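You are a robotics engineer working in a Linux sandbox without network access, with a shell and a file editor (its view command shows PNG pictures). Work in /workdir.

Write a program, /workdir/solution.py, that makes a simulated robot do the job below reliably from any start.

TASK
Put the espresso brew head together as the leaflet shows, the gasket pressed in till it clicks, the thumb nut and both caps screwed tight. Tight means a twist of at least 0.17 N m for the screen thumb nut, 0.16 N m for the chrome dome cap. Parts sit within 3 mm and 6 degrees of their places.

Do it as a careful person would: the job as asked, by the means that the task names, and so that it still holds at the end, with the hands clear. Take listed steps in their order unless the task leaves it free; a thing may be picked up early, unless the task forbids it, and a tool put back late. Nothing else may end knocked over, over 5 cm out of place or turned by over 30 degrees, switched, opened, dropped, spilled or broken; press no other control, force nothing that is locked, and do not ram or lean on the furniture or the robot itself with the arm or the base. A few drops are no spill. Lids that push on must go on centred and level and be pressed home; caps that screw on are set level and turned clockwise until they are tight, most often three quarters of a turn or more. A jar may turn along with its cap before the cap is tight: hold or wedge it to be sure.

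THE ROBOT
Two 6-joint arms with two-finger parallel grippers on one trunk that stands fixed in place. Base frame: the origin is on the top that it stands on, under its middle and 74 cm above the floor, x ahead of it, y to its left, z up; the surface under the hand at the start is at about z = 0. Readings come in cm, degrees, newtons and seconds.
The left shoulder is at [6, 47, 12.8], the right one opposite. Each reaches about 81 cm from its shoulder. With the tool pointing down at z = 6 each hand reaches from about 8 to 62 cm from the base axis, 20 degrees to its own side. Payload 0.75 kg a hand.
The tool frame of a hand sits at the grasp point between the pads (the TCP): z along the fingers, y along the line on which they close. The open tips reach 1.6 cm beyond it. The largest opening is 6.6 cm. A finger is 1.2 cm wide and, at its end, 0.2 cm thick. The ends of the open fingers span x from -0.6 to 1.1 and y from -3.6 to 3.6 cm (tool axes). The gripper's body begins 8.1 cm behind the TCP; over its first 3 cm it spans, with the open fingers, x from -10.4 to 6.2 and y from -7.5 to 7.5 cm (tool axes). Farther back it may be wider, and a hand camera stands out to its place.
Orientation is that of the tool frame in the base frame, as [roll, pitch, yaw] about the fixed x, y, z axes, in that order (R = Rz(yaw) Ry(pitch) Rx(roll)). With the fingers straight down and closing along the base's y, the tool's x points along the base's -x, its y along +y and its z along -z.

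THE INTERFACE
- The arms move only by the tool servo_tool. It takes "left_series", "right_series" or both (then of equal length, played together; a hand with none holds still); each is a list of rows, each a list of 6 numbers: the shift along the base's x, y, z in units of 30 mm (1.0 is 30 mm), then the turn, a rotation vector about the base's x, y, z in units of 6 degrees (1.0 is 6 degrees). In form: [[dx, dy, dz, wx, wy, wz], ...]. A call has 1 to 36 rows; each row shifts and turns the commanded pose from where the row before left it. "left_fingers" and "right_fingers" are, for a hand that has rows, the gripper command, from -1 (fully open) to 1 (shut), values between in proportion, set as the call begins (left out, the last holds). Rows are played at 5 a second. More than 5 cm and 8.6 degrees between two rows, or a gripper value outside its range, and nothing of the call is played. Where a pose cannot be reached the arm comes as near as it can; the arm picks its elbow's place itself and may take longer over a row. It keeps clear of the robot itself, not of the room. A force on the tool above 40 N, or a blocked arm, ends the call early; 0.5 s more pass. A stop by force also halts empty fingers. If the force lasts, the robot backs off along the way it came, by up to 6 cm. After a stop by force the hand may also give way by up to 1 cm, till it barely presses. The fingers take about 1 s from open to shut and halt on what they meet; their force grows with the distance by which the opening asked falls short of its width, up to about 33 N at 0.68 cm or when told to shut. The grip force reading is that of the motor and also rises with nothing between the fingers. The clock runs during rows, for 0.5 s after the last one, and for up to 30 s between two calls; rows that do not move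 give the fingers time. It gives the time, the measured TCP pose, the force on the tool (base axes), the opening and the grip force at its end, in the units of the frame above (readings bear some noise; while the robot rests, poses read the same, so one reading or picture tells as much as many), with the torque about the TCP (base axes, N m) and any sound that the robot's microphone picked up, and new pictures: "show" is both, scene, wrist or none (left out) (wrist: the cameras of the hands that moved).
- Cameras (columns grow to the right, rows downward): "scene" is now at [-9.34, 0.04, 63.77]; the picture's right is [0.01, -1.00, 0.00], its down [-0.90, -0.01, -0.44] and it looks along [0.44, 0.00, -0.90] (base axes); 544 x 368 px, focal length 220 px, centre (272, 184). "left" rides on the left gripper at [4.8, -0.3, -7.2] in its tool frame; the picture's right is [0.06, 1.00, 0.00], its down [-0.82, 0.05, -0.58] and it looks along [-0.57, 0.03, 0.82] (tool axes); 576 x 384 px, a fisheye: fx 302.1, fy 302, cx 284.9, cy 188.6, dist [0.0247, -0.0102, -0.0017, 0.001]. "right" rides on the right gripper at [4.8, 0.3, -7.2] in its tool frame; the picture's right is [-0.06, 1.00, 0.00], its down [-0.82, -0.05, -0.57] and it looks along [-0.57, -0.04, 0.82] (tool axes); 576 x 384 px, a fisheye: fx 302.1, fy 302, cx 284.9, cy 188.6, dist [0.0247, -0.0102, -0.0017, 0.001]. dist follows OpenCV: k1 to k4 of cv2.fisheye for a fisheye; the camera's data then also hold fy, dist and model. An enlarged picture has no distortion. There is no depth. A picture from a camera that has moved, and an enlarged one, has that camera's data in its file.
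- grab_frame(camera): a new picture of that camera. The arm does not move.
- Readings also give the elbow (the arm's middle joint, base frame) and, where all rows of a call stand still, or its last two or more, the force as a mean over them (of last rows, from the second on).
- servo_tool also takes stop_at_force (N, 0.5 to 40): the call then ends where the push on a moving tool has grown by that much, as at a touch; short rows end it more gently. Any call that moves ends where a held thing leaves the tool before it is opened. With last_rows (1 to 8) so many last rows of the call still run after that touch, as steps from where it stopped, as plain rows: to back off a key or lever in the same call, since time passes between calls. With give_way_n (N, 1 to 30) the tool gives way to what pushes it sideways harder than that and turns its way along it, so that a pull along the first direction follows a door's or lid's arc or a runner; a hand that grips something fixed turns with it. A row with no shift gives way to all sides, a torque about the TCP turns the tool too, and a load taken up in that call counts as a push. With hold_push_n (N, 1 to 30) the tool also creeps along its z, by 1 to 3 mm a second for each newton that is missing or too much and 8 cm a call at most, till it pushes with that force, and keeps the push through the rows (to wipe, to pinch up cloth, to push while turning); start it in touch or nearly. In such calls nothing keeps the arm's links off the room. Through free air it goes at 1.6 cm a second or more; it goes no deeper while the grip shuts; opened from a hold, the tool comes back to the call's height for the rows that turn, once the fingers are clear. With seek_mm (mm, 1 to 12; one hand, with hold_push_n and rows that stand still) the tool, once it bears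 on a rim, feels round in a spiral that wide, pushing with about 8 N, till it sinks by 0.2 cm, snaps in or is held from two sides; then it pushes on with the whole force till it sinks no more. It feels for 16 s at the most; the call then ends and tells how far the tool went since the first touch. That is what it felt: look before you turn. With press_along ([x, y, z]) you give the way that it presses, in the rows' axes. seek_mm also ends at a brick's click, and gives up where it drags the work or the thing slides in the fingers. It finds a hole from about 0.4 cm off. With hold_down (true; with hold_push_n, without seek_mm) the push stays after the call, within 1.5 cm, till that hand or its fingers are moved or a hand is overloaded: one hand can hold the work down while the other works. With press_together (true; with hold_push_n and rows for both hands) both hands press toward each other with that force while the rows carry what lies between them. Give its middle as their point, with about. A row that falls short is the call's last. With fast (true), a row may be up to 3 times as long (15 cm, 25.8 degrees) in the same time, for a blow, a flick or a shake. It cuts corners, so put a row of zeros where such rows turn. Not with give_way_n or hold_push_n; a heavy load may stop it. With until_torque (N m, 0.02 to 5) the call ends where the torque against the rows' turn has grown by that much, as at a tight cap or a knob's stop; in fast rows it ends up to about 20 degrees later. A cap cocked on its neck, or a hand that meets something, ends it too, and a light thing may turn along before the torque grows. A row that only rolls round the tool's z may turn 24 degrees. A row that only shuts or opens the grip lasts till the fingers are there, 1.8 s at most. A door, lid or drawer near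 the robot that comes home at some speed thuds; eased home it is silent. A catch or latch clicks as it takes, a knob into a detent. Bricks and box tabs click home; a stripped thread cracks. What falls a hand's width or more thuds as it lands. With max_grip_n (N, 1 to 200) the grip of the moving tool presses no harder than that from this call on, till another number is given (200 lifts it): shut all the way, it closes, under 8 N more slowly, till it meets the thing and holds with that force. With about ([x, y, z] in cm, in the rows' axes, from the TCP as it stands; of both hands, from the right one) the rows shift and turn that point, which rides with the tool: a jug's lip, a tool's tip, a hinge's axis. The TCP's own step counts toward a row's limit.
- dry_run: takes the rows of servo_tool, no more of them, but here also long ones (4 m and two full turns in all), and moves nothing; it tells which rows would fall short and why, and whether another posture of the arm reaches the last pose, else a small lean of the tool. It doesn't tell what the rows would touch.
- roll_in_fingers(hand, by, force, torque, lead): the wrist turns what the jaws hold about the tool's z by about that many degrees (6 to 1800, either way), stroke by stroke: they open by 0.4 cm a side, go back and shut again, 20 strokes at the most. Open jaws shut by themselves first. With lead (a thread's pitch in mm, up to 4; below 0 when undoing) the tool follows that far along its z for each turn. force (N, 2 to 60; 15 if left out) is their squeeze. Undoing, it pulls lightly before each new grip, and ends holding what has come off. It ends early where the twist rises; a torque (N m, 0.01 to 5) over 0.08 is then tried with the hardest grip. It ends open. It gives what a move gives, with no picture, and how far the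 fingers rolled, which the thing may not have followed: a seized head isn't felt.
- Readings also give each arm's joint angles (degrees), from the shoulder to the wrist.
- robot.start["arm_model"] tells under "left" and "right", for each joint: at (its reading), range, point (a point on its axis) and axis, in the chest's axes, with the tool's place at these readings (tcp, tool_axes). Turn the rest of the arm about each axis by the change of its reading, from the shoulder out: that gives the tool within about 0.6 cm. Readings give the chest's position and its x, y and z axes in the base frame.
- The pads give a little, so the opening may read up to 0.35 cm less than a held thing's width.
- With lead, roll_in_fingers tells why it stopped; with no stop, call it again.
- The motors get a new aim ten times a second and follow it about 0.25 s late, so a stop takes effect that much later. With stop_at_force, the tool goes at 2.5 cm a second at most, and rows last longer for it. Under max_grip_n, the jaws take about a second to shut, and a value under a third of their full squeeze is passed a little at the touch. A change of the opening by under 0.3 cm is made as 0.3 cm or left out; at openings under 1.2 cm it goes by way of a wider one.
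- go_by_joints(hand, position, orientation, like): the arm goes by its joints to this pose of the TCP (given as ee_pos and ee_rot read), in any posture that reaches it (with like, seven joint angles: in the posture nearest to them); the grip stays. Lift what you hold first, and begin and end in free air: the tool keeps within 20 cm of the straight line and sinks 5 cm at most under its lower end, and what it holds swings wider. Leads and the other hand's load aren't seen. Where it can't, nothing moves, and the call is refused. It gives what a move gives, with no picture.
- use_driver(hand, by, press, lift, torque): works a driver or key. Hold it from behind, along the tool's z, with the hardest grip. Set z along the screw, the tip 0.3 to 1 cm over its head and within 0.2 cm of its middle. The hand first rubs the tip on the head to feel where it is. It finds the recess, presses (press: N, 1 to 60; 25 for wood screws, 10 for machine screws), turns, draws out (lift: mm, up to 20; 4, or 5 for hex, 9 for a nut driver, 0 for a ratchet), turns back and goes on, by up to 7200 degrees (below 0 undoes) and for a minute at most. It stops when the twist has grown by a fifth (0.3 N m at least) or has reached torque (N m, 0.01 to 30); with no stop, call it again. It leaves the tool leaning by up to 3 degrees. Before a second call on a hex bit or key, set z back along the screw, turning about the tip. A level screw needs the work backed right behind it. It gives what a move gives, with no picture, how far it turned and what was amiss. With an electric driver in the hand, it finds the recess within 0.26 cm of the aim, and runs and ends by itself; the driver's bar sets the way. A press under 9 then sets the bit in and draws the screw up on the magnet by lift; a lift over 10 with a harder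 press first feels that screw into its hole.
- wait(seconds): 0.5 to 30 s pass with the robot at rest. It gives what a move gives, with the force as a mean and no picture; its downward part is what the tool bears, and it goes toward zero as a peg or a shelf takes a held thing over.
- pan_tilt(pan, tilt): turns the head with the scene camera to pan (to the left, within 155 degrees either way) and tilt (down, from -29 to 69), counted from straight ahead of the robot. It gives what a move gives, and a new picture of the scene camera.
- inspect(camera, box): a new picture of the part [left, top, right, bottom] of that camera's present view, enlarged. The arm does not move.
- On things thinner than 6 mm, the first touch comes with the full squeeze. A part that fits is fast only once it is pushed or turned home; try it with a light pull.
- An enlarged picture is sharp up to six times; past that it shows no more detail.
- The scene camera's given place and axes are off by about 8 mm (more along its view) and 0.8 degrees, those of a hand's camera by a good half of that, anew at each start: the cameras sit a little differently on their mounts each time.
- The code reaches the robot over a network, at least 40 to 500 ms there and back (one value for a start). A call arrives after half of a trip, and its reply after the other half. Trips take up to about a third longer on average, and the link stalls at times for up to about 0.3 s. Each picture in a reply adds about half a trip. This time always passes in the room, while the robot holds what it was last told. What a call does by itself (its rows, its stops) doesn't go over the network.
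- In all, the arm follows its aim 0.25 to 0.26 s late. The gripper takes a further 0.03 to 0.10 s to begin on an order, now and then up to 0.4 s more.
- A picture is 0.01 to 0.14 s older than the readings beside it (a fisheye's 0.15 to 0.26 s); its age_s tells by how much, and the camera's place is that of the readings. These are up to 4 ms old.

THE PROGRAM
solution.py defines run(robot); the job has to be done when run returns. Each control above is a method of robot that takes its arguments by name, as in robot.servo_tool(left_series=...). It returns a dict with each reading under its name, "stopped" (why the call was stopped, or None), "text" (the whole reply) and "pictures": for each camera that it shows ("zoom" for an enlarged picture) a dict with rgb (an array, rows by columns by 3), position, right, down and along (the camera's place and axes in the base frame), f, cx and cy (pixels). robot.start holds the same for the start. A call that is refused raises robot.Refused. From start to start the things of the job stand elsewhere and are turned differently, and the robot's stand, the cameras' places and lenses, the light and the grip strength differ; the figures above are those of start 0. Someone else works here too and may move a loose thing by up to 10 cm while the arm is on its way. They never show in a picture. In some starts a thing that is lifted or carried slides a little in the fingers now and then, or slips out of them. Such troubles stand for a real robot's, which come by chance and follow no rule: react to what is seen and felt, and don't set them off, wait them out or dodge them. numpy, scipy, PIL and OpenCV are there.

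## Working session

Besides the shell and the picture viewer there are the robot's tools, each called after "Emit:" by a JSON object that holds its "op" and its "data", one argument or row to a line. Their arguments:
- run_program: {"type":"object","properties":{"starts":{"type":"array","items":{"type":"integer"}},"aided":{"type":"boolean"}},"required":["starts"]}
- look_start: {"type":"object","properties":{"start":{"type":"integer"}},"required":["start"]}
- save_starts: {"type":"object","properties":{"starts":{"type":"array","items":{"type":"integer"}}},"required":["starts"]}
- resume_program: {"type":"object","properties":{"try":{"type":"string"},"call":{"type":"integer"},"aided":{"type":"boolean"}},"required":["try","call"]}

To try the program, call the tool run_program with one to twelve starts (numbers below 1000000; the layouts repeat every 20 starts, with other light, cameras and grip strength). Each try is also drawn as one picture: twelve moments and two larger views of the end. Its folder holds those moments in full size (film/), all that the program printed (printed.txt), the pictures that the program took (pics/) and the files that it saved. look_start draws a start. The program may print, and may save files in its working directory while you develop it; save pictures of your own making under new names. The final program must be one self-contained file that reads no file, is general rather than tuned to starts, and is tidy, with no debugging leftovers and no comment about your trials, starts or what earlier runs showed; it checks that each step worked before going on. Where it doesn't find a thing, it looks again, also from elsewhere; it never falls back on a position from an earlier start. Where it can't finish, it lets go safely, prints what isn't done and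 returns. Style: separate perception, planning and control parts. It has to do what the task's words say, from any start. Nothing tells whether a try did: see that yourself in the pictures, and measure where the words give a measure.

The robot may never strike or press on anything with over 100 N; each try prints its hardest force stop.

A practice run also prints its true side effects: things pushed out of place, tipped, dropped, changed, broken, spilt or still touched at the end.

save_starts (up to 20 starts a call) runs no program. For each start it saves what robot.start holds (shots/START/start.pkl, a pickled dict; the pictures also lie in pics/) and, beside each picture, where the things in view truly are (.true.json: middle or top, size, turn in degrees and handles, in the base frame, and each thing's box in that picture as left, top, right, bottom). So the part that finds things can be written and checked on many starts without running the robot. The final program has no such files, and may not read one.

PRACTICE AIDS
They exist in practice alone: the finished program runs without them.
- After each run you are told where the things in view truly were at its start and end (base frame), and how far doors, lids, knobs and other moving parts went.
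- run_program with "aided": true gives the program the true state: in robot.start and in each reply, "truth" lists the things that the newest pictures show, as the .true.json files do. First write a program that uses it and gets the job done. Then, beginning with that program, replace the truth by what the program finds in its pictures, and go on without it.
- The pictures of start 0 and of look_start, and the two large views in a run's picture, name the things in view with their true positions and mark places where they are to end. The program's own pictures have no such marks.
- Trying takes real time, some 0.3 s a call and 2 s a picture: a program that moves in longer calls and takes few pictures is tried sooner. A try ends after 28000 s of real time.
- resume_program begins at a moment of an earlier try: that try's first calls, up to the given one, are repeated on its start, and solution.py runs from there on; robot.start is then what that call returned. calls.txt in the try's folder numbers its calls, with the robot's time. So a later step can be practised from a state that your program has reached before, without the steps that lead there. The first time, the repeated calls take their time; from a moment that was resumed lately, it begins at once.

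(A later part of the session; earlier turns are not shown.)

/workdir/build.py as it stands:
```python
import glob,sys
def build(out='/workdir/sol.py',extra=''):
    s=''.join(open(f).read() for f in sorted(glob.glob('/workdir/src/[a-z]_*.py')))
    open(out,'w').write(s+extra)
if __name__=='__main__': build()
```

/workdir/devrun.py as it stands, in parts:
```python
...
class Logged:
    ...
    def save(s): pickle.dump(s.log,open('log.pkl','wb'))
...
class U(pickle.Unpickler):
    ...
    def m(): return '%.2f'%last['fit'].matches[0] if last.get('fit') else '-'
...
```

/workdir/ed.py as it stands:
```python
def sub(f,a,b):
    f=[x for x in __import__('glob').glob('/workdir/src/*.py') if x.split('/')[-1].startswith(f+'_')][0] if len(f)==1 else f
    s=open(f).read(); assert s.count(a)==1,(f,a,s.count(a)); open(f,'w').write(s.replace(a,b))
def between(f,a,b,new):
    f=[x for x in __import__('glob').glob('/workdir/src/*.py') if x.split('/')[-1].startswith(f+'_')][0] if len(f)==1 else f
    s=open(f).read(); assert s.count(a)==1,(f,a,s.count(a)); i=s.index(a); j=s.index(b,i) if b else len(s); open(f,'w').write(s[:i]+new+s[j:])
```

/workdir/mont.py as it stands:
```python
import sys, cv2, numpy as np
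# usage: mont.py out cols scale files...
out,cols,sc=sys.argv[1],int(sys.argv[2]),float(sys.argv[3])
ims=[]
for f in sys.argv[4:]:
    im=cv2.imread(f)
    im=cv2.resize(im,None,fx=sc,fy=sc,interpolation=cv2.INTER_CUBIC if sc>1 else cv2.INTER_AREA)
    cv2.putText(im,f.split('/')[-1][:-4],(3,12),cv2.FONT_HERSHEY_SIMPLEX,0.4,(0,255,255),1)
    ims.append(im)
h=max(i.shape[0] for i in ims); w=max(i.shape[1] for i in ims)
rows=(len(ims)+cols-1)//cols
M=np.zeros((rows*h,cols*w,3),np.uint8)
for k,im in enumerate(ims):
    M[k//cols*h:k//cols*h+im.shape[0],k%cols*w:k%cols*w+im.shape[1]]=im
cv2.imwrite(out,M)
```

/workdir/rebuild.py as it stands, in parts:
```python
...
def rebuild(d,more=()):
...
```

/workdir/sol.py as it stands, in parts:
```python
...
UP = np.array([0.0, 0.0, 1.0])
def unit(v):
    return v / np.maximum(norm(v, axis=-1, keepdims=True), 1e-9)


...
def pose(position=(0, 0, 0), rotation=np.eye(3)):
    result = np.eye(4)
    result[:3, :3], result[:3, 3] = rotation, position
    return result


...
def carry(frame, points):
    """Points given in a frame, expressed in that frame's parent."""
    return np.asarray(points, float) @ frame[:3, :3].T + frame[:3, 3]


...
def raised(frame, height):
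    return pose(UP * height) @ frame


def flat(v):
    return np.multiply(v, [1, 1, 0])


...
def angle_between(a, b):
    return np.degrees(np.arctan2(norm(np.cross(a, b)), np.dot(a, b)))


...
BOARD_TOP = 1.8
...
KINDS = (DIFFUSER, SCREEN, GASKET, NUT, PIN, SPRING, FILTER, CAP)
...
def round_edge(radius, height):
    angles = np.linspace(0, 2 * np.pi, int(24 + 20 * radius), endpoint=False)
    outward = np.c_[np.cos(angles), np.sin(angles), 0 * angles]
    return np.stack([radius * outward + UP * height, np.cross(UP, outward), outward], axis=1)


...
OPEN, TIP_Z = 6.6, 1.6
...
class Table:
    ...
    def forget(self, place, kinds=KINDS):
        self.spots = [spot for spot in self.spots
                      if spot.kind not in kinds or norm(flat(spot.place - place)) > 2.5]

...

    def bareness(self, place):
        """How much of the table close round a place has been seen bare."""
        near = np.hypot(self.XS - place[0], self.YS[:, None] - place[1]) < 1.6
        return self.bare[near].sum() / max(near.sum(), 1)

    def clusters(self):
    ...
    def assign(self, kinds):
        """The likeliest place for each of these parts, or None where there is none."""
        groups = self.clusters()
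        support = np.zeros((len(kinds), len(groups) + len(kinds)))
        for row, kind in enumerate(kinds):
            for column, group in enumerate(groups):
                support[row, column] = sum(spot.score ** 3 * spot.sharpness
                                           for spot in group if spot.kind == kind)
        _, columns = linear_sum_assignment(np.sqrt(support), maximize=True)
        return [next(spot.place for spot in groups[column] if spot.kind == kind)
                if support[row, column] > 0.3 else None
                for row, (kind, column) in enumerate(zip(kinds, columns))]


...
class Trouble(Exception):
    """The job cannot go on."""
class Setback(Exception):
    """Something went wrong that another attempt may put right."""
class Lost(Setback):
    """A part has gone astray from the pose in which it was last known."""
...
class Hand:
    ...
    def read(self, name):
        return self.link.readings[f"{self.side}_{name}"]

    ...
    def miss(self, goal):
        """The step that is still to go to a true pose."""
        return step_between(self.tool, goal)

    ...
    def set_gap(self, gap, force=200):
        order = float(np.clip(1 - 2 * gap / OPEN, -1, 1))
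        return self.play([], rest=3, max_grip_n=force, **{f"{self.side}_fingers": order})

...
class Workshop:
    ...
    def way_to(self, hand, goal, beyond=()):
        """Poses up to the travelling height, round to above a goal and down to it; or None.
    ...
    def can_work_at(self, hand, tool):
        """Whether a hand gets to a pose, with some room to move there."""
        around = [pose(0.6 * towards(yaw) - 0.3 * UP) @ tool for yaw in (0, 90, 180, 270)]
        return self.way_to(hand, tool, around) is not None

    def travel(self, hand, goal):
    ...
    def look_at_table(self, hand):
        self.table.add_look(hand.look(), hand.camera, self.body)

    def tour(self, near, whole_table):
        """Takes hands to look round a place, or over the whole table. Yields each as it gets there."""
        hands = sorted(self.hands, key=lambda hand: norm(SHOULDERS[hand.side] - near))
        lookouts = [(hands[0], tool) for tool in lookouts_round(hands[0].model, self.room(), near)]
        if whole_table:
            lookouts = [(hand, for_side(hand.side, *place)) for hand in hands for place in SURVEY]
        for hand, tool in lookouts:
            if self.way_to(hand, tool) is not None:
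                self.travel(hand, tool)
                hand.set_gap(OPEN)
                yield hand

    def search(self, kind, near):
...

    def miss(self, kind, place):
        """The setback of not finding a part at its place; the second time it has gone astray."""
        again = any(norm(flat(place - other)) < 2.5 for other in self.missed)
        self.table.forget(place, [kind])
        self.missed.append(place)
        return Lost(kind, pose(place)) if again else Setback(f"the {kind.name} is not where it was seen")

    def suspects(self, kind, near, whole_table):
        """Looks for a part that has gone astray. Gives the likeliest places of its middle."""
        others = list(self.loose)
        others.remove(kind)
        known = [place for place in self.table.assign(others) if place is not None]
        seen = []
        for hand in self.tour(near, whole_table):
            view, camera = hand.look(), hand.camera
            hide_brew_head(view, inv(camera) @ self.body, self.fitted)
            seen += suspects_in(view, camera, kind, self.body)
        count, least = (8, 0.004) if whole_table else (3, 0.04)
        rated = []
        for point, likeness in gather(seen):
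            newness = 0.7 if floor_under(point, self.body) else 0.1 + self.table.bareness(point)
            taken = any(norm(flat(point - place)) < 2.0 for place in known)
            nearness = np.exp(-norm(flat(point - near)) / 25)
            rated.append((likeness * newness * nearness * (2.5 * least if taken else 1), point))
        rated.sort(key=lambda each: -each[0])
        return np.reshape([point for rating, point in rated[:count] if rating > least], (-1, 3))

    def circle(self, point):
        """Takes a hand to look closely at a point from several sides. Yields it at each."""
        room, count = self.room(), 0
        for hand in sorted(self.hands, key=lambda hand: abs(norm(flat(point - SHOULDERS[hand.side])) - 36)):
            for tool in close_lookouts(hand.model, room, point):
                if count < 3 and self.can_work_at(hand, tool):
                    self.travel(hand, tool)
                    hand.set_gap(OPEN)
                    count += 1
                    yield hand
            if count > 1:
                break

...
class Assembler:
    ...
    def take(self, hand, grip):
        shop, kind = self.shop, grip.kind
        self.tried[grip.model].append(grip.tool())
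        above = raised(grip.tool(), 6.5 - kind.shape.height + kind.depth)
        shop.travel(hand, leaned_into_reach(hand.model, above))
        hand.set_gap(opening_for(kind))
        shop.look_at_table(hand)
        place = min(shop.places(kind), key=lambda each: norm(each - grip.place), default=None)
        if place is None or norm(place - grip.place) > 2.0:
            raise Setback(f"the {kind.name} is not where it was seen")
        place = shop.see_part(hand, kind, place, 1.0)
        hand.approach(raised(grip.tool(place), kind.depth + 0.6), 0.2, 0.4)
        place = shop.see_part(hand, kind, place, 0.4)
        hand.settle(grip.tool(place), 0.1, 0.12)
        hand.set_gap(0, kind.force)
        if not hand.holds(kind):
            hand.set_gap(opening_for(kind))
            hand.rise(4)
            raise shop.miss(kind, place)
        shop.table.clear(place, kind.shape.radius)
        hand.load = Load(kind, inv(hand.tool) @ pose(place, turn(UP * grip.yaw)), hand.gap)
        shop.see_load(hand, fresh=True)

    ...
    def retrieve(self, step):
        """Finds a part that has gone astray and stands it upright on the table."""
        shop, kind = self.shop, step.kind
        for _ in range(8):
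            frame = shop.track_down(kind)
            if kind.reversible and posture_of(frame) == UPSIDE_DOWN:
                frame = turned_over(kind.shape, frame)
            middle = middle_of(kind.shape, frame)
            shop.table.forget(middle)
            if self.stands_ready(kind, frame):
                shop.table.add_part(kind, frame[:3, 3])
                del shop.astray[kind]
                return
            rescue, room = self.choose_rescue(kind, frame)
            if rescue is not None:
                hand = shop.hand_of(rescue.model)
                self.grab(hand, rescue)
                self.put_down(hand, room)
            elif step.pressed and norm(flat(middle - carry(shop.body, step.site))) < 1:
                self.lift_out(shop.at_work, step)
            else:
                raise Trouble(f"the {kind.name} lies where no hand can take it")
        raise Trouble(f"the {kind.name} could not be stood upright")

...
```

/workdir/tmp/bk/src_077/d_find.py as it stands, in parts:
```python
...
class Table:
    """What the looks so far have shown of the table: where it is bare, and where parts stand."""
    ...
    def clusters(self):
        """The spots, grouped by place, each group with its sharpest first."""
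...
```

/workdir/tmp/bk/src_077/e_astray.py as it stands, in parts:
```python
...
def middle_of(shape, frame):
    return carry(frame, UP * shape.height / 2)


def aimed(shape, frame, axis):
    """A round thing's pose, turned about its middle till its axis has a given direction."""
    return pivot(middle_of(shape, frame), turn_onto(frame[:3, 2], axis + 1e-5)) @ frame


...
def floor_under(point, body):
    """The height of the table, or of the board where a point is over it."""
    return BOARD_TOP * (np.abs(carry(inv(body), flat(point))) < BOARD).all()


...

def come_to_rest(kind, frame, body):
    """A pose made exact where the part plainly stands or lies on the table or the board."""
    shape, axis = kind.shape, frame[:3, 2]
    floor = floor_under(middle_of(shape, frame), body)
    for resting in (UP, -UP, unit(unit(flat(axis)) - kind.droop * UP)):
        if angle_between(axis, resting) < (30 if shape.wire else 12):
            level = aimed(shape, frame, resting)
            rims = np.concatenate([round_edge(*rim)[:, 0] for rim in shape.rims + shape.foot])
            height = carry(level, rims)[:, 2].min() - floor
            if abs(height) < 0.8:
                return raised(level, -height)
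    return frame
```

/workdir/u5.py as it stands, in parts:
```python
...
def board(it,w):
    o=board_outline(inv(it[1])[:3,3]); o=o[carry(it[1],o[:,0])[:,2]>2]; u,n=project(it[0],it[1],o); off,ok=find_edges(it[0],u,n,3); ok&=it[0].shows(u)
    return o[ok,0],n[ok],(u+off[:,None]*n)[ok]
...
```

View /tmp/m.png

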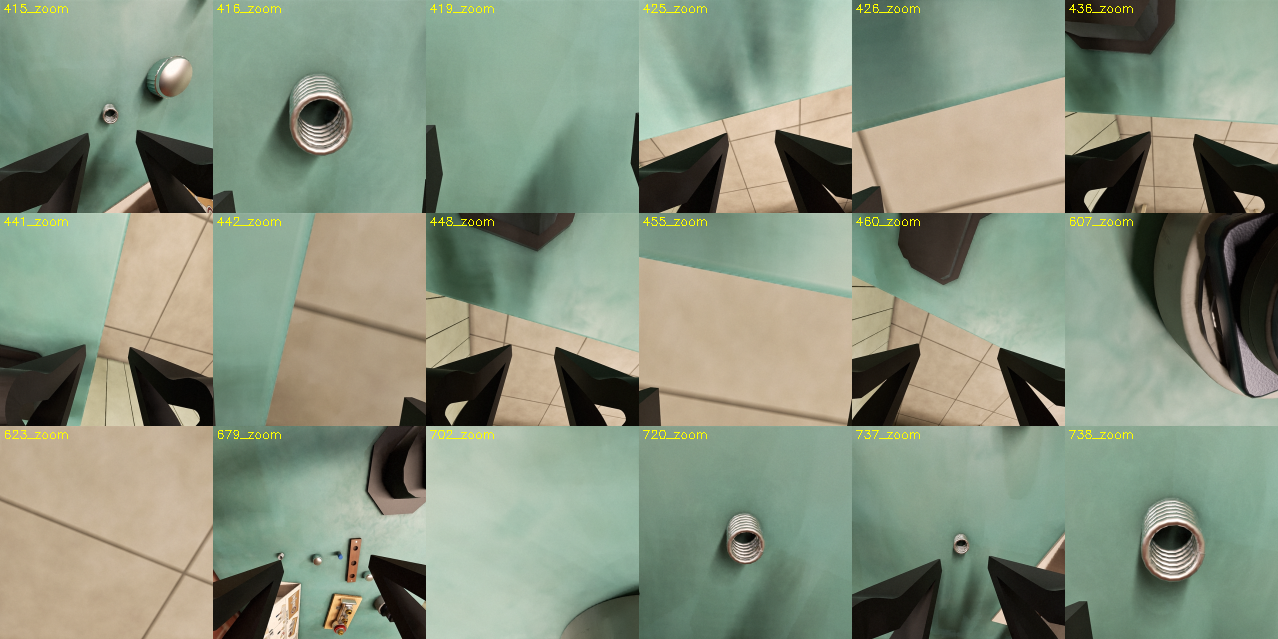

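```bash
cd /workdir && sed -n 1,94p src/d_find.py; cat > tmp/off140.py <<'EOF'
from rebuild import *
shop=rebuild('077_start140')
for g in shop.table.clusters():
    p=g[0].place; ring=np.hypot(Table.XS-p[0],Table.YS[:,None]-p[1]); m=(ring>2.5)&(ring<5)
    sup={k.name.split()[-1]:round(sum(s.score**3*s.sharpness for s in g if s.kind==k),1) for k in KINDS}
    print(p[:2].round(0),'ring %.2f'%(shop.table.bare[m].sum()/max(1,m.sum())),{k:float(v) for k,v in sup.items() if v>0.25})
EOF
python3 tmp/off140.py
```

```text
# ======================================================================================
# Perception: finding the fingers, the body and the parts
# ======================================================================================


def find_tips(view, mount, gap):
    """The point between the open fingers' tips in the camera's axes, or None."""
    outline = finger_outline(gap)
    fit = fit_outlines(view, inv(mount), lambda eye, reach: [(outline, blackness if reach > 3 else None)],
                       (45, 25, 12, 6, 3, 2), [0.5] * 6)
    return carry(fit.frame, UP * TIP_Z) if fit.matches[0] > 0.8 else None


def seen_from_above(view, camera, height, xs, ys, layer):
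    """A layer of the picture mapped on a level plane, and where the picture shows that plane."""
    points = carry(inv(camera), np.stack(np.broadcast_arrays(xs[None], ys[:, None], height), -1))
    pixels = view.pixels(points)
    return view.sample(pixels, layer), view.shows(pixels) & (points[..., 2] > 1)


def spot_board(view, camera):
    """The best match of a wooden rectangle on the teal table: its score and its pose."""
    cell = 0.75
    xs, ys = np.arange(-15, 75, cell), np.arange(-55, 55, cell)
    red, green, blue = np.moveaxis(np.log(view.image + 10), -1, 0)
    wood = (red - green > 0.12) & (green - blue > 0.2) & (green > np.log(55))
    teal = red - green < -0.08
    layers, shown = seen_from_above(view, camera, BOARD[2], xs, ys,
                                    np.dstack([wood, teal]).astype(np.float32))
    wood, teal = np.moveaxis(layers * shown[..., None], -1, 0)
    grid = np.stack(np.meshgrid(*[np.arange(-24, 25) * cell] * 2), -1)
    best = (0.0, np.eye(4))
    for yaw in range(0, 180, 10):
        outside = (np.abs(grid @ turn(UP * yaw)[:2, :2]) - BOARD[:2]).max(-1)
        board, border = ((band / band.sum()).astype(np.float32) for band in
                         ((-4 < outside) & (outside < -0.5), (1 < outside) & (outside < 4)))
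        score = (np.clip(cv2.filter2D(wood - teal, -1, board), 0, 1)
                 * np.clip(cv2.filter2D(teal - wood, -1, border), 0, 1))
        row, column = np.unravel_index(score.argmax(), score.shape)
        if score.max() > best[0]:
            best = (score.max(), pose((xs[column], ys[row], 0), turn(UP * yaw)))
    return best


def fit_body(view, guess, spread, reaches, fitted=(), start=None):
    """Fits the board's edges and, in the narrower searches, the brew head's."""
    def outlines(eye, reach):
        found = [(board_outline(eye), woodiness if reach > 3 else None)]
        return found + [(body_outline(eye, fitted), None)] if reach <= 6 else found

    return fit_outlines(view, guess, outlines, reaches, spread, start)


def refind_body(view, guess, fitted=(), spread=(2, 2, 2, 3, 3, 3)):
    """Fits the body from a guess that is a few cm off at most. Gives None if it does not fit."""
    board = fit_body(view, guess, spread, (30, 15, 8)).frame
    slid, _ = slide_into_place(view, board, body_outline(inv(board)[:3, 3], fitted), 1.5)
    fit = max((fit_body(view, guess, spread, (6, 6, 4, 3, 2, 1.5, 1.5), fitted, start)
               for start in (guess, board, slid)), key=lambda each: sum(each.matches))
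    (board, head), counts = fit.matches, fit.counts
    good = head > 0.72 or (head > 0.5 and board > 0.8) or (head > 0.6 and (board > 0.55 or counts[0] < 30))
    return fit if good and counts[1] > 100 else None


def find_body(view, camera, fitted=()):
    """Finds and fits the body anywhere in a picture, or gives None."""
    score, rough = spot_board(view, camera)
    if score < 0.15:
        return None
    board = fit_body(view, inv(camera) @ rough, [4, 4, 4, 6, 6, 10], (60, 40, 25, 15)).frame
    return refind_body(view, board, fitted) or refind_body(view, board @ pivot(UP, UP * 180), fitted)


def fit_part(view, guess, shape, reach, spread, others=()):
    """Fits a round part that is up to reach cm from the guess, across the line of sight.

    others are the round things that may hide some of it, placed from its foot.
    """
    def outlines(eye, _):
        return [(unhidden(round_outline(shape, eye), eye, others), None)]

    start, _ = slide_into_place(view, guess, outlines(inv(guess)[:3, 3], 0)[0][0], reach)
    size = view.focal / guess[2, 3]
    reaches = [max(1.5, size * cm) for cm in (0.12, 0.08, 0.05, 0.035, 0.035)]
    return fit_outlines(view, guess, outlines, reaches, spread, start)


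def fit_standing(view, guess, shape, reach):
    """Fits a part that stands about as guessed, its height in some doubt. Gives its pose, or None."""
    spread = [1, 1, 0.02 if shape.wire else 0.1, 0.4, 0.4, 0.01]
    fits = {z: fit_part(view, guess @ pose(UP * z), shape, reach, spread)
            for z in ((0,) if shape.wire else (0, -0.25, 0.25, -0.6, 0.6))}
[26. 27.] ring 1.00 {'diffuser': 22.6}
[36. 37.] ring 0.79 {'gasket': 11.6}
[ 31. -25.] ring 1.00 {'screen': 0.7, 'spring': 0.9, 'cap': 8.3}
[ 2. 28.] ring 1.00 {'screen': 7.8, 'spring': 0.5, 'cap': 0.4}
[ 37. -28.] ring 1.00 {'spring': 6.0}
[33. -4.] ring 1.00 {'nut': 0.5, 'pin': 9.0}
[ 23. -26.] ring 0.89 {'filter': 5.2}
[ 11. -16.] ring 0.95 {'spring': 2.5, 'cap': 2.6}
[8. 7.] ring 0.96 {'diffuser': 0.4, 'nut': 3.5}
[19. -7.] ring 0.59 {'nut': 1.1}
[-19.  41.] ring 0.28 {'spring': 0.4}
[-20. -24.] ring 0.43 {'spring': 0.4}
[ 69. -50.] ring 0.30 {}
[23. 20.] ring 0.65 {'spring': 0.4}
[ 69. -27.] ring 0.39 {}
[ 1. -4.] ring 0.54 {}
[3. 4.] ring 0.68 {}
[ 41. -12.] ring 0.45 {}
[ 7. 27.] ring 0.95 {}
[ 7. -0.] ring 0.68 {}
[ 18. -20.] ring 0.60 {}
[ 18. -23.] ring 0.65 {}
[26. -7.] ring 0.73 {}
[30. 17.] ring 0.73 {}
[-2.  0.] ring 0.36 {}
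[26. -3.] ring 0.58 {}
[ 21. -15.] ring 0.77 {}
[5. 2.] ring 0.61 {}
[28.  3.] ring 0.56 {}
[25. 17.] ring 0.50 {}
```

```bash
cd /workdir && cat > /tmp/e.py <<'EOF'
from ed import *
import re
s=open('src/e_astray.py').read()
i=s.index('def come_to_rest(')
s=s[:i]+'''def come_to_rest(kind, frame, body):
    """A pose made exact where the part plainly stands or lies on the table or the board."""
    shape, axis = kind.shape, frame[:3, 2]
    rims = np.concatenate([round_edge(*rim)[:, 0] for rim in shape.rims + shape.foot])
    lowest = carry(frame, rims)[:, 2].min()
    floor = floor_under(middle_of(shape, frame), body) if lowest > BOARD_TOP - 1.0 else 0.0
    for resting in (UP, -UP, unit(unit(flat(axis)) - kind.droop * UP)):
        level = aimed(shape, frame, resting)
        height = carry(level, rims)[:, 2].min() - floor
        if angle_between(axis, resting) < (30 if shape.wire else 12) and height < 0.8:
            return raised(level, -height)
    return raised(frame, max(0.0, -lowest))
'''
open('src/e_astray.py','w').write(s)
sub('d','''    def bareness(self, place):
        """How much of the table close round a place has been seen bare."""
        near = np.hypot(self.XS - place[0], self.YS[:, None] - place[1]) < 1.6
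        return self.bare[near].sum() / max(near.sum(), 1)
''','''    def bareness(self, place, radius):
        """How much of the table round a place has been seen bare."""
        near = np.hypot(self.XS - place[0], self.YS[:, None] - place[1]) < radius
        return self.bare[near].sum() / max(near.sum(), 1)

    def openness(self, place):
        """1 for a place out on the table, less toward its edges and 0 off it."""
        return min(1.0, self.bareness(place, 5) / 0.6) ** 2
''')
sub('d','''        for row, kind in enumerate(kinds):
            for column, group in enumerate(groups):
                support[row, column] = sum(spot.score ** 3 * spot.sharpness
                                           for spot in group if spot.kind == kind)
''','''        for column, group in enumerate(groups):
            weight = self.openness(group[0].place)
            for row, kind in enumerate(kinds):
                support[row, column] = weight * sum(spot.score ** 3 * spot.sharpness
                                                    for spot in group if spot.kind == kind)
''')
sub('i','''            newness = 0.7 if floor_under(point, self.body) else 0.1 + self.table.bareness(point)
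''','''            newness = (0.7 if floor_under(point, self.body)
                       else 0.1 * self.table.openness(point) + self.table.bareness(point, 1.6))
''')
sub('i','''    def tour(self, near, whole_table):''','''    def visit(self, hand, tool):
        """Takes an open hand to a viewpoint, if it can get there."""
        with suppress(Setback):
            if self.can_work_at(hand, tool):
                self.travel(hand, tool)
                hand.set_gap(OPEN)
                return True
        return False

    def tour(self, near, whole_table):''')
sub('i','''        for hand, tool in lookouts:
            if self.way_to(hand, tool) is not None:
                self.travel(hand, tool)
                hand.set_gap(OPEN)
                yield hand
''','''        return (hand for hand, tool in lookouts if self.visit(hand, tool))
''')
sub('i','''                if count < 3 and self.can_work_at(hand, tool):
                    self.travel(hand, tool)
                    hand.set_gap(OPEN)
                    count += 1
''','''                if count < 3 and self.visit(hand, tool):
                    count += 1
''')
between('i','    def miss(self, kind, place):','    def suspects(','''    def miss(self, kind, place):
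        """Looks round a place where a part was not found, and gives the setback.

        The second time, the part has gone astray.
        """
        again = any(norm(flat(place - other)) < 2.5 for other in self.missed)
        self.table.forget(place, [kind])
        self.missed.append(place)
        if again:
            return Lost(kind, pose(place))
        for hand in self.tour(place, whole_table=False):
            self.look_at_table(hand)
        return Setback(f"the {kind.name} is not where it was seen")

''')
sub('j','''            raise Setback(f"the {kind.name} is not where it was seen")
        place = shop.see_part''','''            raise shop.miss(kind, grip.place)
        place = shop.see_part''')
sub('j','''                raise Trouble(f"the {kind.name} lies where no hand can take it")
''','''                shop.missed.append(middle)
                raise Setback(f"the {kind.name} lies where no hand can take it")
''')
EOF
python3 /tmp/e.py; python3 build.py; grep -n "bareness" src/*.py; python3 tmp/off146.py | sed -n 4,7p
```

```text
src/d_find.py:269:    def bareness(self, place, radius):
src/d_find.py:276:        return min(1.0, self.bareness(place, 5) / 0.6) ** 2
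src/i_workshop.py:234:                       else 0.1 * self.table.openness(point) + self.table.bareness(point, 1.6))
1.4300138225866026 [ 11.18 -20.7    0.09] [ 0.37 -0.92 -0.09]
[ 11.18 -20.7    0.85] [ 0.38 -0.93  0.  ]
190
2.606398630721902 right 0 1.66 [25.65 77.15  1.9  34.94 39.34 27.5 ]
```

```bash
cd /workdir && cat seat.py; awk 'length>110 {print FILENAME": "FNR}' src/*.py; python3 seat.py 077_start142,29.1,-4.9,-130 077_start143,23,-0.6,20 077_start144,28.6,-11.1,-89 077_start145,42,0.6,-92 077_start147,33.5,-7,95 077_start148,36.7,-13.2,86 077_start151,27.5,0,-7 077_start141,28.6,-9.5,-22; python3 -c "
from PIL import Image
im=Image.open('runs/077_start150/film.png'); w,h=im.size; im.crop((0,600,640,1000)).save('/tmp/f.png')"
```

```text
"""montage of each try's seat-check pictures of the parts that end up hidden"""
import glob,json,sys,numpy as np,cv2
def seats(d,body):
    x,y,yaw=body; u=np.array([np.cos(np.radians(yaw)),np.sin(np.radians(yaw)),0]); c=np.array([x,y,0])
    fs=sorted(glob.glob(f'runs/{d}/pics/*zoom.json'),key=lambda f:int(f.split('/')[-1].split('_')[0]))
    J=[json.load(open(f)) for f in fs]; out=[]; after=0
    for off,z,rad in ((5.5,6.32,3.4),(-2.2,7.8,2.9),(-2.2,8.28,2.43),(-8.0,7.8,2.7)):
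        t=c-u*off+[0,0,z]; hits=[]
        for k,j in enumerate(J):
            r=(288-j['cx'])/j['f']*np.array(j['right'])+(288-j['cy'])/j['f']*np.array(j['down'])+j['along']; n=np.linalg.norm(r); r/=n
            v=t-np.array(j['position']); miss=np.linalg.norm(np.cross(v,r)); size=288/j['f']*np.linalg.norm(v)/n**1.5
            if k>after and miss<2.0 and abs(np.log(size/rad))<0.11: hits.append(k)
        if hits: after=hits[0]
        out.append(fs[hits[0]][:-5]+'.png' if hits else None)
    return out
if __name__=='__main__':
    cols=[]
    for a in sys.argv[1:]:
        d,*b=a.split(','); ims=[]
        for f in seats(d,[float(v) for v in b]):
            im=cv2.resize(cv2.imread(f),(150,150),interpolation=cv2.INTER_AREA) if f else np.zeros((150,150,3),np.uint8)
            cv2.putText(im,d.split('start')[1]+':'+(f.split('/')[-1][:3] if f else ''),(3,12),0,0.4,(0,255,255),1); ims.append(im)
        cols.append(np.vstack(ims))
    cv2.imwrite('/tmp/m.png',np.hstack(cols))
```

View /tmp/m.png

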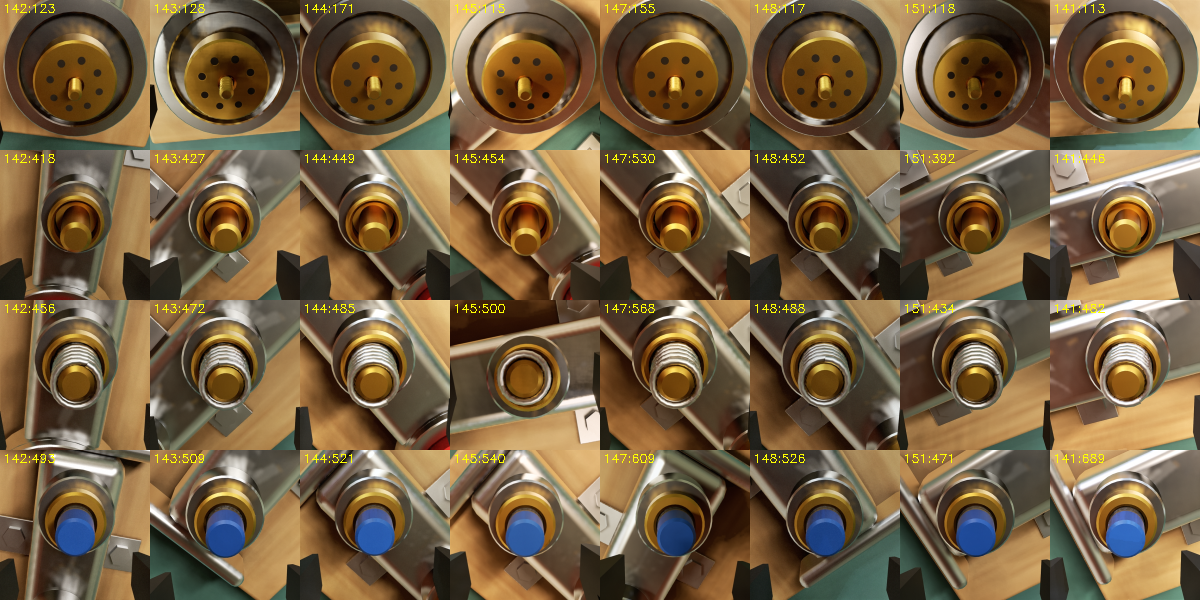

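View /tmp/f.png

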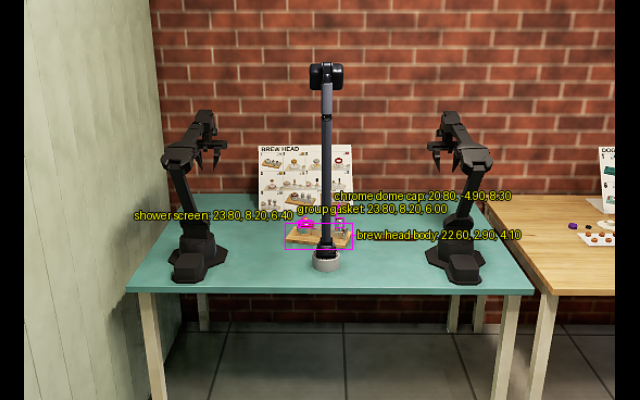

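```bash
cd /workdir && P=runs/077_start150/pics; python3 mont.py /tmp/m.png 2 0.6 $(ls $P | grep zoom.png | sort -n | tail -2 | sed "s|^|$P/|"); python3 tmp/lint.py | grep -v 'unused local'; python3 build.py && cp sol.py solution.py && cp -r src tmp/bk/src_078
```

```text
(no output)
```

View /tmp/m.png

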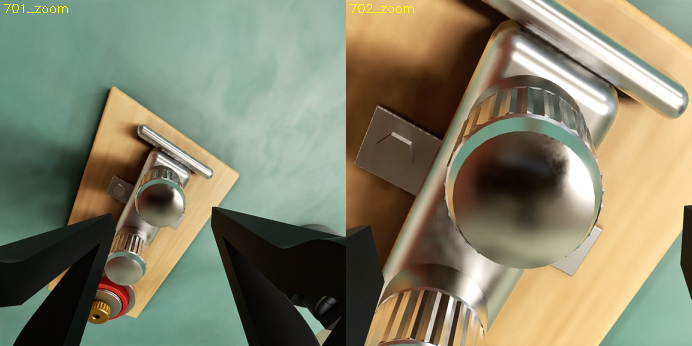

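Emit:
{"op": "run_program", "data": {
  "starts": [140,146,152,153,154,155,156,157,158,159,160,161]
}}

```text
start 140: the program ran to its end; ended at 1129 s after 633 calls; force stops 0; side effects: none; picture: runs/079_start140/film.png
truly, at the start (base frame, cm): brew head body middle [20.9, 5.8, 4.1], turned -103.0 degrees; brass diffuser middle [26.0, 27.3, 0.8], turned -55.0 degrees; shower screen middle [1.2, 27.9, 0.6], turned -77.0 degrees; brass valve pin middle [32.6, -4.3, 2.0], turned 72.0 degrees; valve spring middle [36.5, -27.5, 1.2], turned 90.0 degrees; blue jet filter middle [23.2, -25.7, 2.0], turned 155.0 degrees; group gasket middle [35.5, 37.5, 0.8], turned -24.0 degrees; screen thumb nut middle [7.7, 6.9, 0.7], turned 90.0 degrees; chrome dome cap middle [30.9, -24.3, 1.7], turned -39.0 degrees; chrome dome cap middle [11.4, -16.0, 1.7], turned 17.0 degrees; leaflet middle [51.6, 5.0, 13.3], turned -101.0 degrees
truly, at the end (base frame, cm): brew head body middle [20.9, 5.8, 4.1], turned -103.0 degrees; brass diffuser middle [22.2, 11.1, 6.0], turned -76.0 degrees; shower screen middle [22.1, 11.2, 6.4], turned -10.0 degrees; brass valve pin middle [20.4, 3.7, 7.0], turned 28.0 degrees; valve spring middle [20.4, 3.6, 7.8], turned 133.0 degrees; blue jet filter middle [19.1, -2.0, 7.0], turned 178.0 degrees; group gasket middle [22.1, 11.2, 6.0], turned -117.0 degrees; screen thumb nut middle [22.1, 11.2, 7.7], turned 98.0 degrees; chrome dome cap middle [20.4, 3.7, 8.3], turned -18.0 degrees; chrome dome cap middle [19.1, -2.0, 8.3], turned 29.0 degrees
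The brew head is put together.

start 146: the program ran to its end; ended at 1651 s after 905 calls; force stops 0; side effects: none; picture: runs/079_start146/film.png
truly, at the start (base frame, cm): brew head body middle [31.7, -7.0, 4.1], turned -163.0 degrees; brass diffuser middle [15.1, 15.0, 0.8], turned 171.0 degrees; shower screen middle [42.8, 29.3, 0.6], turned 96.0 degrees; brass valve pin middle [17.8, -40.6, 2.0], turned -107.0 degrees; valve spring middle [13.8, -25.6, 1.2], turned 176.0 degrees; blue jet filter middle [23.2, -41.3, 2.0], turned -85.0 degrees; group gasket middle [29.2, 9.6, 0.8], turned -57.0 degrees; screen thumb nut middle [32.3, 21.7, 0.7], turned 98.0 degrees; chrome dome cap middle [37.8, -32.9, 1.7], turned 132.0 degrees; chrome dome cap middle [10.0, -2.4, 1.7], turned -20.0 degrees; leaflet middle [58.7, -11.2, 13.3], turned -87.0 degrees
truly, at the end (base frame, cm): brew head body middle [31.7, -7.3, 4.1], turned -165.0 degrees; brass diffuser middle [37.0, -5.9, 6.0], turned 68.0 degrees; shower screen middle [37.0, -5.9, 6.4], turned -7.0 degrees; group gasket middle [37.0, -5.9, 6.0], turned -124.0 degrees; screen thumb nut middle [37.0, -5.9, 7.7], turned -3.0 degrees; chrome dome cap middle [29.5, -7.9, 8.3], turned 156.0 degrees; chrome dome cap middle [23.9, -9.5, 8.3], turned -86.0 degrees
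Setback: the dome cap has gone astray.
The brew head is put together.

start 152: the program ran to its end; ended at 1304 s after 706 calls; force stops 0; side effects: none; picture: runs/079_start152/film.png
truly, at the start (base frame, cm): brew head body middle [22.2, 2.1, 4.1], turned 47.0 degrees; brass diffuser middle [30.8, 22.1, 0.8], turned 86.0 degrees; shower screen middle [34.0, 32.1, 0.6], turned 54.0 degrees; brass valve pin middle [41.3, -7.7, 2.0], turned -166.0 degrees; valve spring middle [11.7, -32.2, 1.2], turned 6.0 degrees; blue jet filter middle [15.6, -15.0, 2.0], turned 109.0 degrees; group gasket middle [7.8, 25.6, 0.8], turned -73.0 degrees; screen thumb nut middle [42.3, 3.1, 0.7], turned 24.0 degrees; chrome dome cap middle [32.8, -31.5, 1.7], turned -135.0 degrees; chrome dome cap middle [38.3, -17.3, 1.7], turned 66.0 degrees; leaflet middle [58.2, -4.6, 13.3], turned -81.0 degrees
truly, at the end (base frame, cm): brew head body middle [22.0, 2.4, 4.1], turned 46.0 degrees; brass diffuser middle [18.2, -1.5, 6.0], turned 68.0 degrees; shower screen middle [18.2, -1.5, 6.4], turned -2.0 degrees; brass valve pin middle [23.5, 4.0, 7.0], turned 127.0 degrees; blue jet filter middle [27.6, 8.1, 7.0], turned 88.0 degrees; group gasket middle [18.1, -1.5, 6.0], turned -67.0 degrees; screen thumb nut middle [18.1, -1.5, 7.7], turned 72.0 degrees; chrome dome cap middle [27.6, 8.1, 8.3], turned 102.0 degrees; chrome dome cap middle [23.5, 4.0, 8.3], turned 99.0 degrees
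Setback: the shower screen is not where it was seen.
The brew head is put together.

start 153: the program ran to its end; ended at 1379 s after 718 calls; force stops 0; side effects: none; picture: runs/079_start153/film.png
truly, at the start (base frame, cm): brew head body middle [27.2, -17.6, 4.1], turned -174.0 degrees; brass diffuser middle [22.0, 5.7, 0.8], turned 26.0 degrees; shower screen middle [35.0, -5.1, 0.6], turned 19.0 degrees; brass valve pin middle [27.1, -44.0, 2.0], turned 141.0 degrees; valve spring middle [1.1, -27.6, 1.2], turned 56.0 degrees; blue jet filter middle [30.7, -29.9, 2.0], turned -179.0 degrees; group gasket middle [25.7, 21.0, 0.8], turned -123.0 degrees; screen thumb nut middle [6.2, 23.5, 0.7], turned 28.0 degrees; chrome dome cap middle [18.8, -0.6, 1.7], turned -20.0 degrees; chrome dome cap middle [25.0, -34.2, 1.7], turned -65.0 degrees; leaflet middle [54.3, -14.4, 13.3], turned -95.0 degrees
truly, at the end (base frame, cm): brew head body middle [27.2, -17.8, 4.1], turned -175.0 degrees; brass diffuser middle [32.7, -17.3, 6.0], turned 1.0 degrees; shower screen middle [32.7, -17.2, 6.4], turned 11.0 degrees; brass valve pin middle [25.0, -18.0, 7.0], turned -178.0 degrees; blue jet filter middle [19.2, -18.5, 7.0], turned -150.0 degrees; group gasket middle [32.7, -17.3, 6.0], turned -141.0 degrees; screen thumb nut middle [32.7, -17.3, 7.7], turned 1.0 degrees; chrome dome cap middle [19.2, -18.5, 8.3], turned -14.0 degrees; chrome dome cap middle [25.0, -18.0, 8.3], turned 93.0 degrees
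Setback: the thumb nut has gone astray.
The brew head is put together.

start 154: the program ran to its end; ended at 1374 s after 742 calls; force stops 0; side effects: none; picture: runs/079_start154/film.png
truly, at the start (base frame, cm): brew head body middle [28.5, -1.5, 4.1], turned -19.0 degrees; brass diffuser middle [20.3, 17.5, 0.8], turned -2.0 degrees; shower screen middle [26.5, 25.4, 0.6], turned -129.0 degrees; brass valve pin middle [27.9, -40.2, 2.0], turned -171.0 degrees; valve spring middle [15.8, -21.3, 1.2], turned 52.0 degrees; blue jet filter middle [32.3, -17.8, 2.0], turned 111.0 degrees; group gasket middle [35.7, 17.1, 0.8], turned -110.0 degrees; screen thumb nut middle [31.0, 35.6, 0.7], turned 44.0 degrees; chrome dome cap middle [37.9, -32.0, 1.7], turned 7.0 degrees; chrome dome cap middle [9.3, -15.9, 1.7], turned 62.0 degrees; leaflet middle [58.8, -13.0, 13.3], turned -84.0 degrees
truly, at the end (base frame, cm): brew head body middle [28.4, -1.3, 4.1], turned -21.0 degrees; brass diffuser middle [23.3, 0.7, 6.0], turned -30.0 degrees; shower screen middle [23.2, 0.7, 6.4], turned -124.0 degrees; brass valve pin middle [30.5, -2.0, 7.0], turned -129.0 degrees; valve spring middle [30.5, -2.0, 7.8], turned 44.0 degrees; blue jet filter middle [35.9, -4.1, 7.0], turned 116.0 degrees; group gasket middle [23.3, 0.7, 6.0], turned -138.0 degrees; screen thumb nut middle [23.3, 0.7, 7.7], turned -20.0 degrees; chrome dome cap middle [35.9, -4.1, 8.3], turned -19.0 degrees; chrome dome cap middle [30.5, -2.1, 8.3], turned 137.0 degrees
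Setback: the dome cap is not where it was seen.
Setback: the dome cap has gone astray.
The brew head is put together.

start 155: the program ran to its end; ended at 1063 s after 618 calls; force stops 0; side effects: none; picture: runs/079_start155/film.png
truly, at the start (base frame, cm): brew head body middle [21.9, -4.3, 4.1], turned -125.0 degrees; brass diffuser middle [43.9, -0.3, 0.8], turned -84.0 degrees; shower screen middle [31.0, 31.5, 0.6], turned 75.0 degrees; brass valve pin middle [30.8, -37.2, 2.0], turned -66.0 degrees; valve spring middle [47.2, -9.8, 1.2], turned 58.0 degrees; blue jet filter middle [37.2, -25.9, 2.0], turned 45.0 degrees; group gasket middle [44.3, 15.6, 0.8], turned 147.0 degrees; screen thumb nut middle [24.8, 21.5, 0.7], turned 96.0 degrees; chrome dome cap middle [48.0, -28.7, 1.7], turned -147.0 degrees; chrome dome cap middle [38.4, -34.8, 1.7], turned -9.0 degrees; leaflet middle [63.1, -2.5, 13.3], turned -82.0 degrees
truly, at the end (base frame, cm): brew head body middle [21.8, -4.2, 4.1], turned -124.0 degrees; brass diffuser middle [24.9, 0.3, 6.0], turned -67.0 degrees; shower screen middle [24.9, 0.3, 6.4], turned 39.0 degrees; brass valve pin middle [20.6, -6.0, 7.0], turned -2.0 degrees; blue jet filter middle [17.3, -10.8, 7.0], turned 83.0 degrees; group gasket middle [24.9, 0.4, 6.0], turned 43.0 degrees; screen thumb nut middle [24.9, 0.4, 7.7], turned 108.0 degrees; chrome dome cap middle [17.3, -10.8, 8.3], turned -158.0 degrees; chrome dome cap middle [20.6, -6.0, 8.3], turned 30.0 degrees
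Setback: the valve spring is not where it was seen.
The brew head is put together.

start 156: the program ran to its end; ended at 1341 s after 799 calls; force stops 0; side effects: none; picture: runs/079_start156/film.png
truly, at the start (base frame, cm): brew head body middle [32.4, -5.3, 4.1], turned 75.0 degrees; brass diffuser middle [19.1, 1.8, 0.8], turned -168.0 degrees; shower screen middle [25.4, 13.1, 0.6], turned 45.0 degrees; brass valve pin middle [21.0, -35.1, 2.0], turned 129.0 degrees; valve spring middle [11.4, -23.1, 1.2], turned 157.0 degrees; blue jet filter middle [42.6, -21.3, 2.0], turned 150.0 degrees; group gasket middle [25.7, 28.5, 0.8], turned -144.0 degrees; screen thumb nut middle [14.7, 15.4, 0.7], turned 31.0 degrees; chrome dome cap middle [26.8, -29.6, 1.7], turned 168.0 degrees; chrome dome cap middle [32.6, -37.3, 1.7], turned -24.0 degrees; leaflet middle [56.3, -8.6, 13.3], turned -90.0 degrees
truly, at the end (base frame, cm): brew head body middle [32.3, -5.2, 4.1], turned 76.0 degrees; brass diffuser middle [31.0, -10.5, 6.0], turned 172.0 degrees; shower screen middle [31.0, -10.6, 6.4], turned -50.0 degrees; brass valve pin middle [32.9, -3.1, 7.0], turned -167.0 degrees; valve spring middle [32.9, -3.1, 7.8], turned 140.0 degrees; blue jet filter middle [34.3, 2.5, 7.0], turned 58.0 degrees; group gasket middle [31.0, -10.6, 6.0], turned -48.0 degrees; screen thumb nut middle [31.0, -10.6, 7.7], turned 2.0 degrees; chrome dome cap middle [32.9, -3.1, 8.3], turned -166.0 degrees; chrome dome cap middle [34.3, 2.5, 8.3], turned 48.0 degrees
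The brew head is put together.

start 157: the program ran to its end; ended at 1118 s after 662 calls; force stops 0; side effects: none; picture: runs/079_start157/film.png
truly, at the start (base frame, cm): brew head body middle [25.6, 3.2, 4.1], turned -29.0 degrees; brass diffuser middle [7.0, 17.6, 0.8], turned -66.0 degrees; shower screen middle [29.0, 20.6, 0.6], turned 105.0 degrees; brass valve pin middle [26.4, -15.6, 2.0], turned 80.0 degrees; valve spring middle [31.8, -22.8, 1.2], turned -41.0 degrees; blue jet filter middle [19.1, -44.9, 2.0], turned -31.0 degrees; group gasket middle [46.4, 32.9, 0.8], turned -62.0 degrees; screen thumb nut middle [9.5, 27.4, 0.7], turned 6.0 degrees; chrome dome cap middle [43.1, -27.4, 1.7], turned -158.0 degrees; chrome dome cap middle [36.2, -18.0, 1.7], turned -14.0 degrees; leaflet middle [56.9, 2.2, 13.3], turned -102.0 degrees
truly, at the end (base frame, cm): brew head body middle [25.5, 3.0, 4.1], turned -30.0 degrees; brass diffuser middle [20.8, 5.7, 6.0], turned -65.0 degrees; shower screen middle [20.8, 5.8, 6.4], turned 113.0 degrees; brass valve pin middle [27.4, 1.8, 7.0], turned 89.0 degrees; valve spring middle [27.4, 1.9, 7.8], turned -13.0 degrees; group gasket middle [20.7, 5.8, 6.0], turned 38.0 degrees; screen thumb nut middle [20.7, 5.8, 7.7], turned 1.0 degrees; chrome dome cap middle [27.4, 1.9, 8.3], turned -100.0 degrees; chrome dome cap middle [32.4, -1.1, 8.3], turned -131.0 degrees
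Setback: the arm does not get there.
The brew head is put together.

start 158: the program ran to its end; ended at 1459 s after 810 calls; force stops 0; side effects: none; picture: runs/079_start158/film.png
truly, at the start (base frame, cm): brew head body middle [36.2, 7.8, 4.1], turned 118.0 degrees; brass diffuser middle [9.8, 29.4, 0.8], turned -13.0 degrees; shower screen middle [17.9, 36.6, 0.6], turned 64.0 degrees; brass valve pin middle [45.3, -19.6, 2.0], turned 152.0 degrees; valve spring middle [20.4, -34.3, 1.2], turned -55.0 degrees; blue jet filter middle [43.5, -14.8, 2.0], turned -159.0 degrees; group gasket middle [20.5, 26.6, 0.8], turned -109.0 degrees; screen thumb nut middle [41.0, 31.1, 0.7], turned -8.0 degrees; chrome dome cap middle [37.6, -20.3, 1.7], turned 168.0 degrees; chrome dome cap middle [14.4, -17.4, 1.7], turned -142.0 degrees; leaflet middle [67.6, 7.4, 13.3], turned -90.0 degrees
truly, at the end (base frame, cm): brew head body middle [36.0, 7.8, 4.1], turned 117.0 degrees; brass diffuser middle [38.5, 2.9, 6.0], turned 17.0 degrees; shower screen middle [38.5, 2.9, 6.4], turned 51.0 degrees; brass valve pin middle [35.1, 9.8, 7.0], turned -148.0 degrees; blue jet filter middle [32.4, 15.0, 7.0], turned -102.0 degrees; group gasket middle [38.5, 2.9, 6.0], turned -95.0 degrees; screen thumb nut middle [38.5, 2.9, 7.7], turned -158.0 degrees; chrome dome cap middle [35.0, 9.8, 8.3], turned -128.0 degrees; chrome dome cap middle [32.4, 15.0, 8.3], turned -31.0 degrees
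The brew head is put together.

start 159: the program ran to its end; ended at 1187 s after 715 calls; force stops 0; side effects: none; picture: runs/079_start159/film.png
truly, at the start (base frame, cm): brew head body middle [28.3, 3.0, 4.1], turned 109.0 degrees; brass diffuser middle [31.4, 25.2, 0.8], turned 50.0 degrees; shower screen middle [40.8, 36.8, 0.6], turned -113.0 degrees; brass valve pin middle [40.7, -22.8, 2.0], turned -177.0 degrees; valve spring middle [10.5, -12.7, 1.2], turned 30.0 degrees; blue jet filter middle [54.9, -10.2, 2.0], turned 174.0 degrees; group gasket middle [47.6, 15.1, 0.8], turned -87.0 degrees; screen thumb nut middle [25.8, 35.8, 0.7], turned 152.0 degrees; chrome dome cap middle [47.4, -37.2, 1.7], turned -95.0 degrees; chrome dome cap middle [40.5, -38.3, 1.7], turned 50.0 degrees; leaflet middle [70.7, 8.6, 13.3], turned -93.0 degrees
truly, at the end (base frame, cm): brew head body middle [28.3, 3.0, 4.1], turned 109.0 degrees; brass diffuser middle [30.0, -2.2, 6.0], turned 43.0 degrees; shower screen middle [30.0, -2.3, 6.4], turned -160.0 degrees; brass valve pin middle [27.5, 5.0, 7.0], turned -145.0 degrees; blue jet filter middle [25.7, 10.6, 7.0], turned -163.0 degrees; group gasket middle [30.0, -2.2, 6.0], turned -86.0 degrees; screen thumb nut middle [30.0, -2.2, 7.7], turned 59.0 degrees; chrome dome cap middle [25.7, 10.6, 8.3], turned -23.0 degrees; chrome dome cap middle [27.5, 5.1, 8.3], turned 105.0 degrees
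The brew head is put together.

start 160: the program ran to its end; ended at 1282 s after 643 calls; force stops 0; side effects: none; picture: runs/079_start160/film.png
truly, at the start (base frame, cm): brew head body middle [20.9, 5.8, 4.1], turned -103.0 degrees; brass diffuser middle [26.0, 27.3, 0.8], turned -55.0 degrees; shower screen middle [1.2, 27.9, 0.6], turned -77.0 degrees; brass valve pin middle [32.6, -4.3, 2.0], turned 72.0 degrees; valve spring middle [36.5, -27.5, 1.2], turned 90.0 degrees; blue jet filter middle [23.2, -25.7, 2.0], turned 155.0 degrees; group gasket middle [35.5, 37.5, 0.8], turned -24.0 degrees; screen thumb nut middle [7.7, 6.9, 0.7], turned 90.0 degrees; chrome dome cap middle [30.9, -24.3, 1.7], turned -39.0 degrees; chrome dome cap middle [11.4, -16.0, 1.7], turned 17.0 degrees; leaflet middle [51.6, 5.0, 13.3], turned -101.0 degrees
truly, at the end (base frame, cm): brew head body middle [20.9, 5.8, 4.1], turned -103.0 degrees; brass diffuser middle [22.1, 11.2, 6.0], turned -75.0 degrees; shower screen middle [22.1, 11.2, 6.4], turned -40.0 degrees; brass valve pin middle [20.4, 3.7, 7.0], turned 13.0 degrees; valve spring middle [20.5, 3.7, 7.8], turned 137.0 degrees; blue jet filter middle [19.1, -2.0, 7.0], turned 178.0 degrees; group gasket middle [22.1, 11.2, 6.0], turned -133.0 degrees; screen thumb nut middle [22.1, 11.2, 7.7], turned 111.0 degrees; chrome dome cap middle [20.4, 3.7, 8.3], turned -25.0 degrees; chrome dome cap middle [19.1, -2.0, 8.3], turned 74.0 degrees
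The brew head is put together.

start 161: the program ran to its end; ended at 1103 s after 655 calls; force stops 0; side effects: none; picture: runs/079_start161/film.png
truly, at the start (base frame, cm): brew head body middle [28.9, -9.1, 4.1], turned -23.0 degrees; brass diffuser middle [12.6, 12.3, 0.8], turned 28.0 degrees; shower screen middle [43.8, 7.7, 0.6], turned 149.0 degrees; brass valve pin middle [10.8, -33.9, 2.0], turned 17.0 degrees; valve spring middle [42.9, -23.8, 1.2], turned 167.0 degrees; blue jet filter middle [6.4, -11.6, 2.0], turned -175.0 degrees; group gasket middle [28.5, 30.6, 0.8], turned 39.0 degrees; screen thumb nut middle [29.9, 17.2, 0.7], turned -101.0 degrees; chrome dome cap middle [16.7, -25.2, 1.7], turned 174.0 degrees; chrome dome cap middle [27.9, -24.3, 1.7], turned -143.0 degrees; leaflet middle [59.9, -18.3, 13.3], turned -95.0 degrees
truly, at the end (base frame, cm): brew head body middle [28.7, -9.4, 4.1], turned -22.0 degrees; brass diffuser middle [23.6, -7.3, 6.0], turned 11.0 degrees; shower screen middle [23.6, -7.3, 6.4], turned 155.0 degrees; valve spring middle [30.8, -10.2, 7.8], turned 128.0 degrees; group gasket middle [23.6, -7.3, 6.0], turned 39.0 degrees; screen thumb nut middle [23.6, -7.3, 7.7], turned -124.0 degrees; chrome dome cap middle [30.7, -10.2, 8.3], turned -107.0 degrees; chrome dome cap middle [36.1, -12.4, 8.3], turned 3.0 degrees
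The brew head is put together.
```

```bash
cd /workdir && cmp sol.py solution.py && cmp solution.py runs/079_start161/solution.py && echo "solution.py = the version of batch 079"; python3 seat.py 079_start146,31.7,-7.3,-165 079_start152,22,2.4,46 079_start153,27.2,-17.8,-175 079_start155,21.8,-4.2,-124 079_start157,25.5,3,-30 079_start158,36,7.8,117 079_start159,28.3,3,109 079_start161,28.7,-9.4,-22
```

```text
solution.py = the version of batch 079
```

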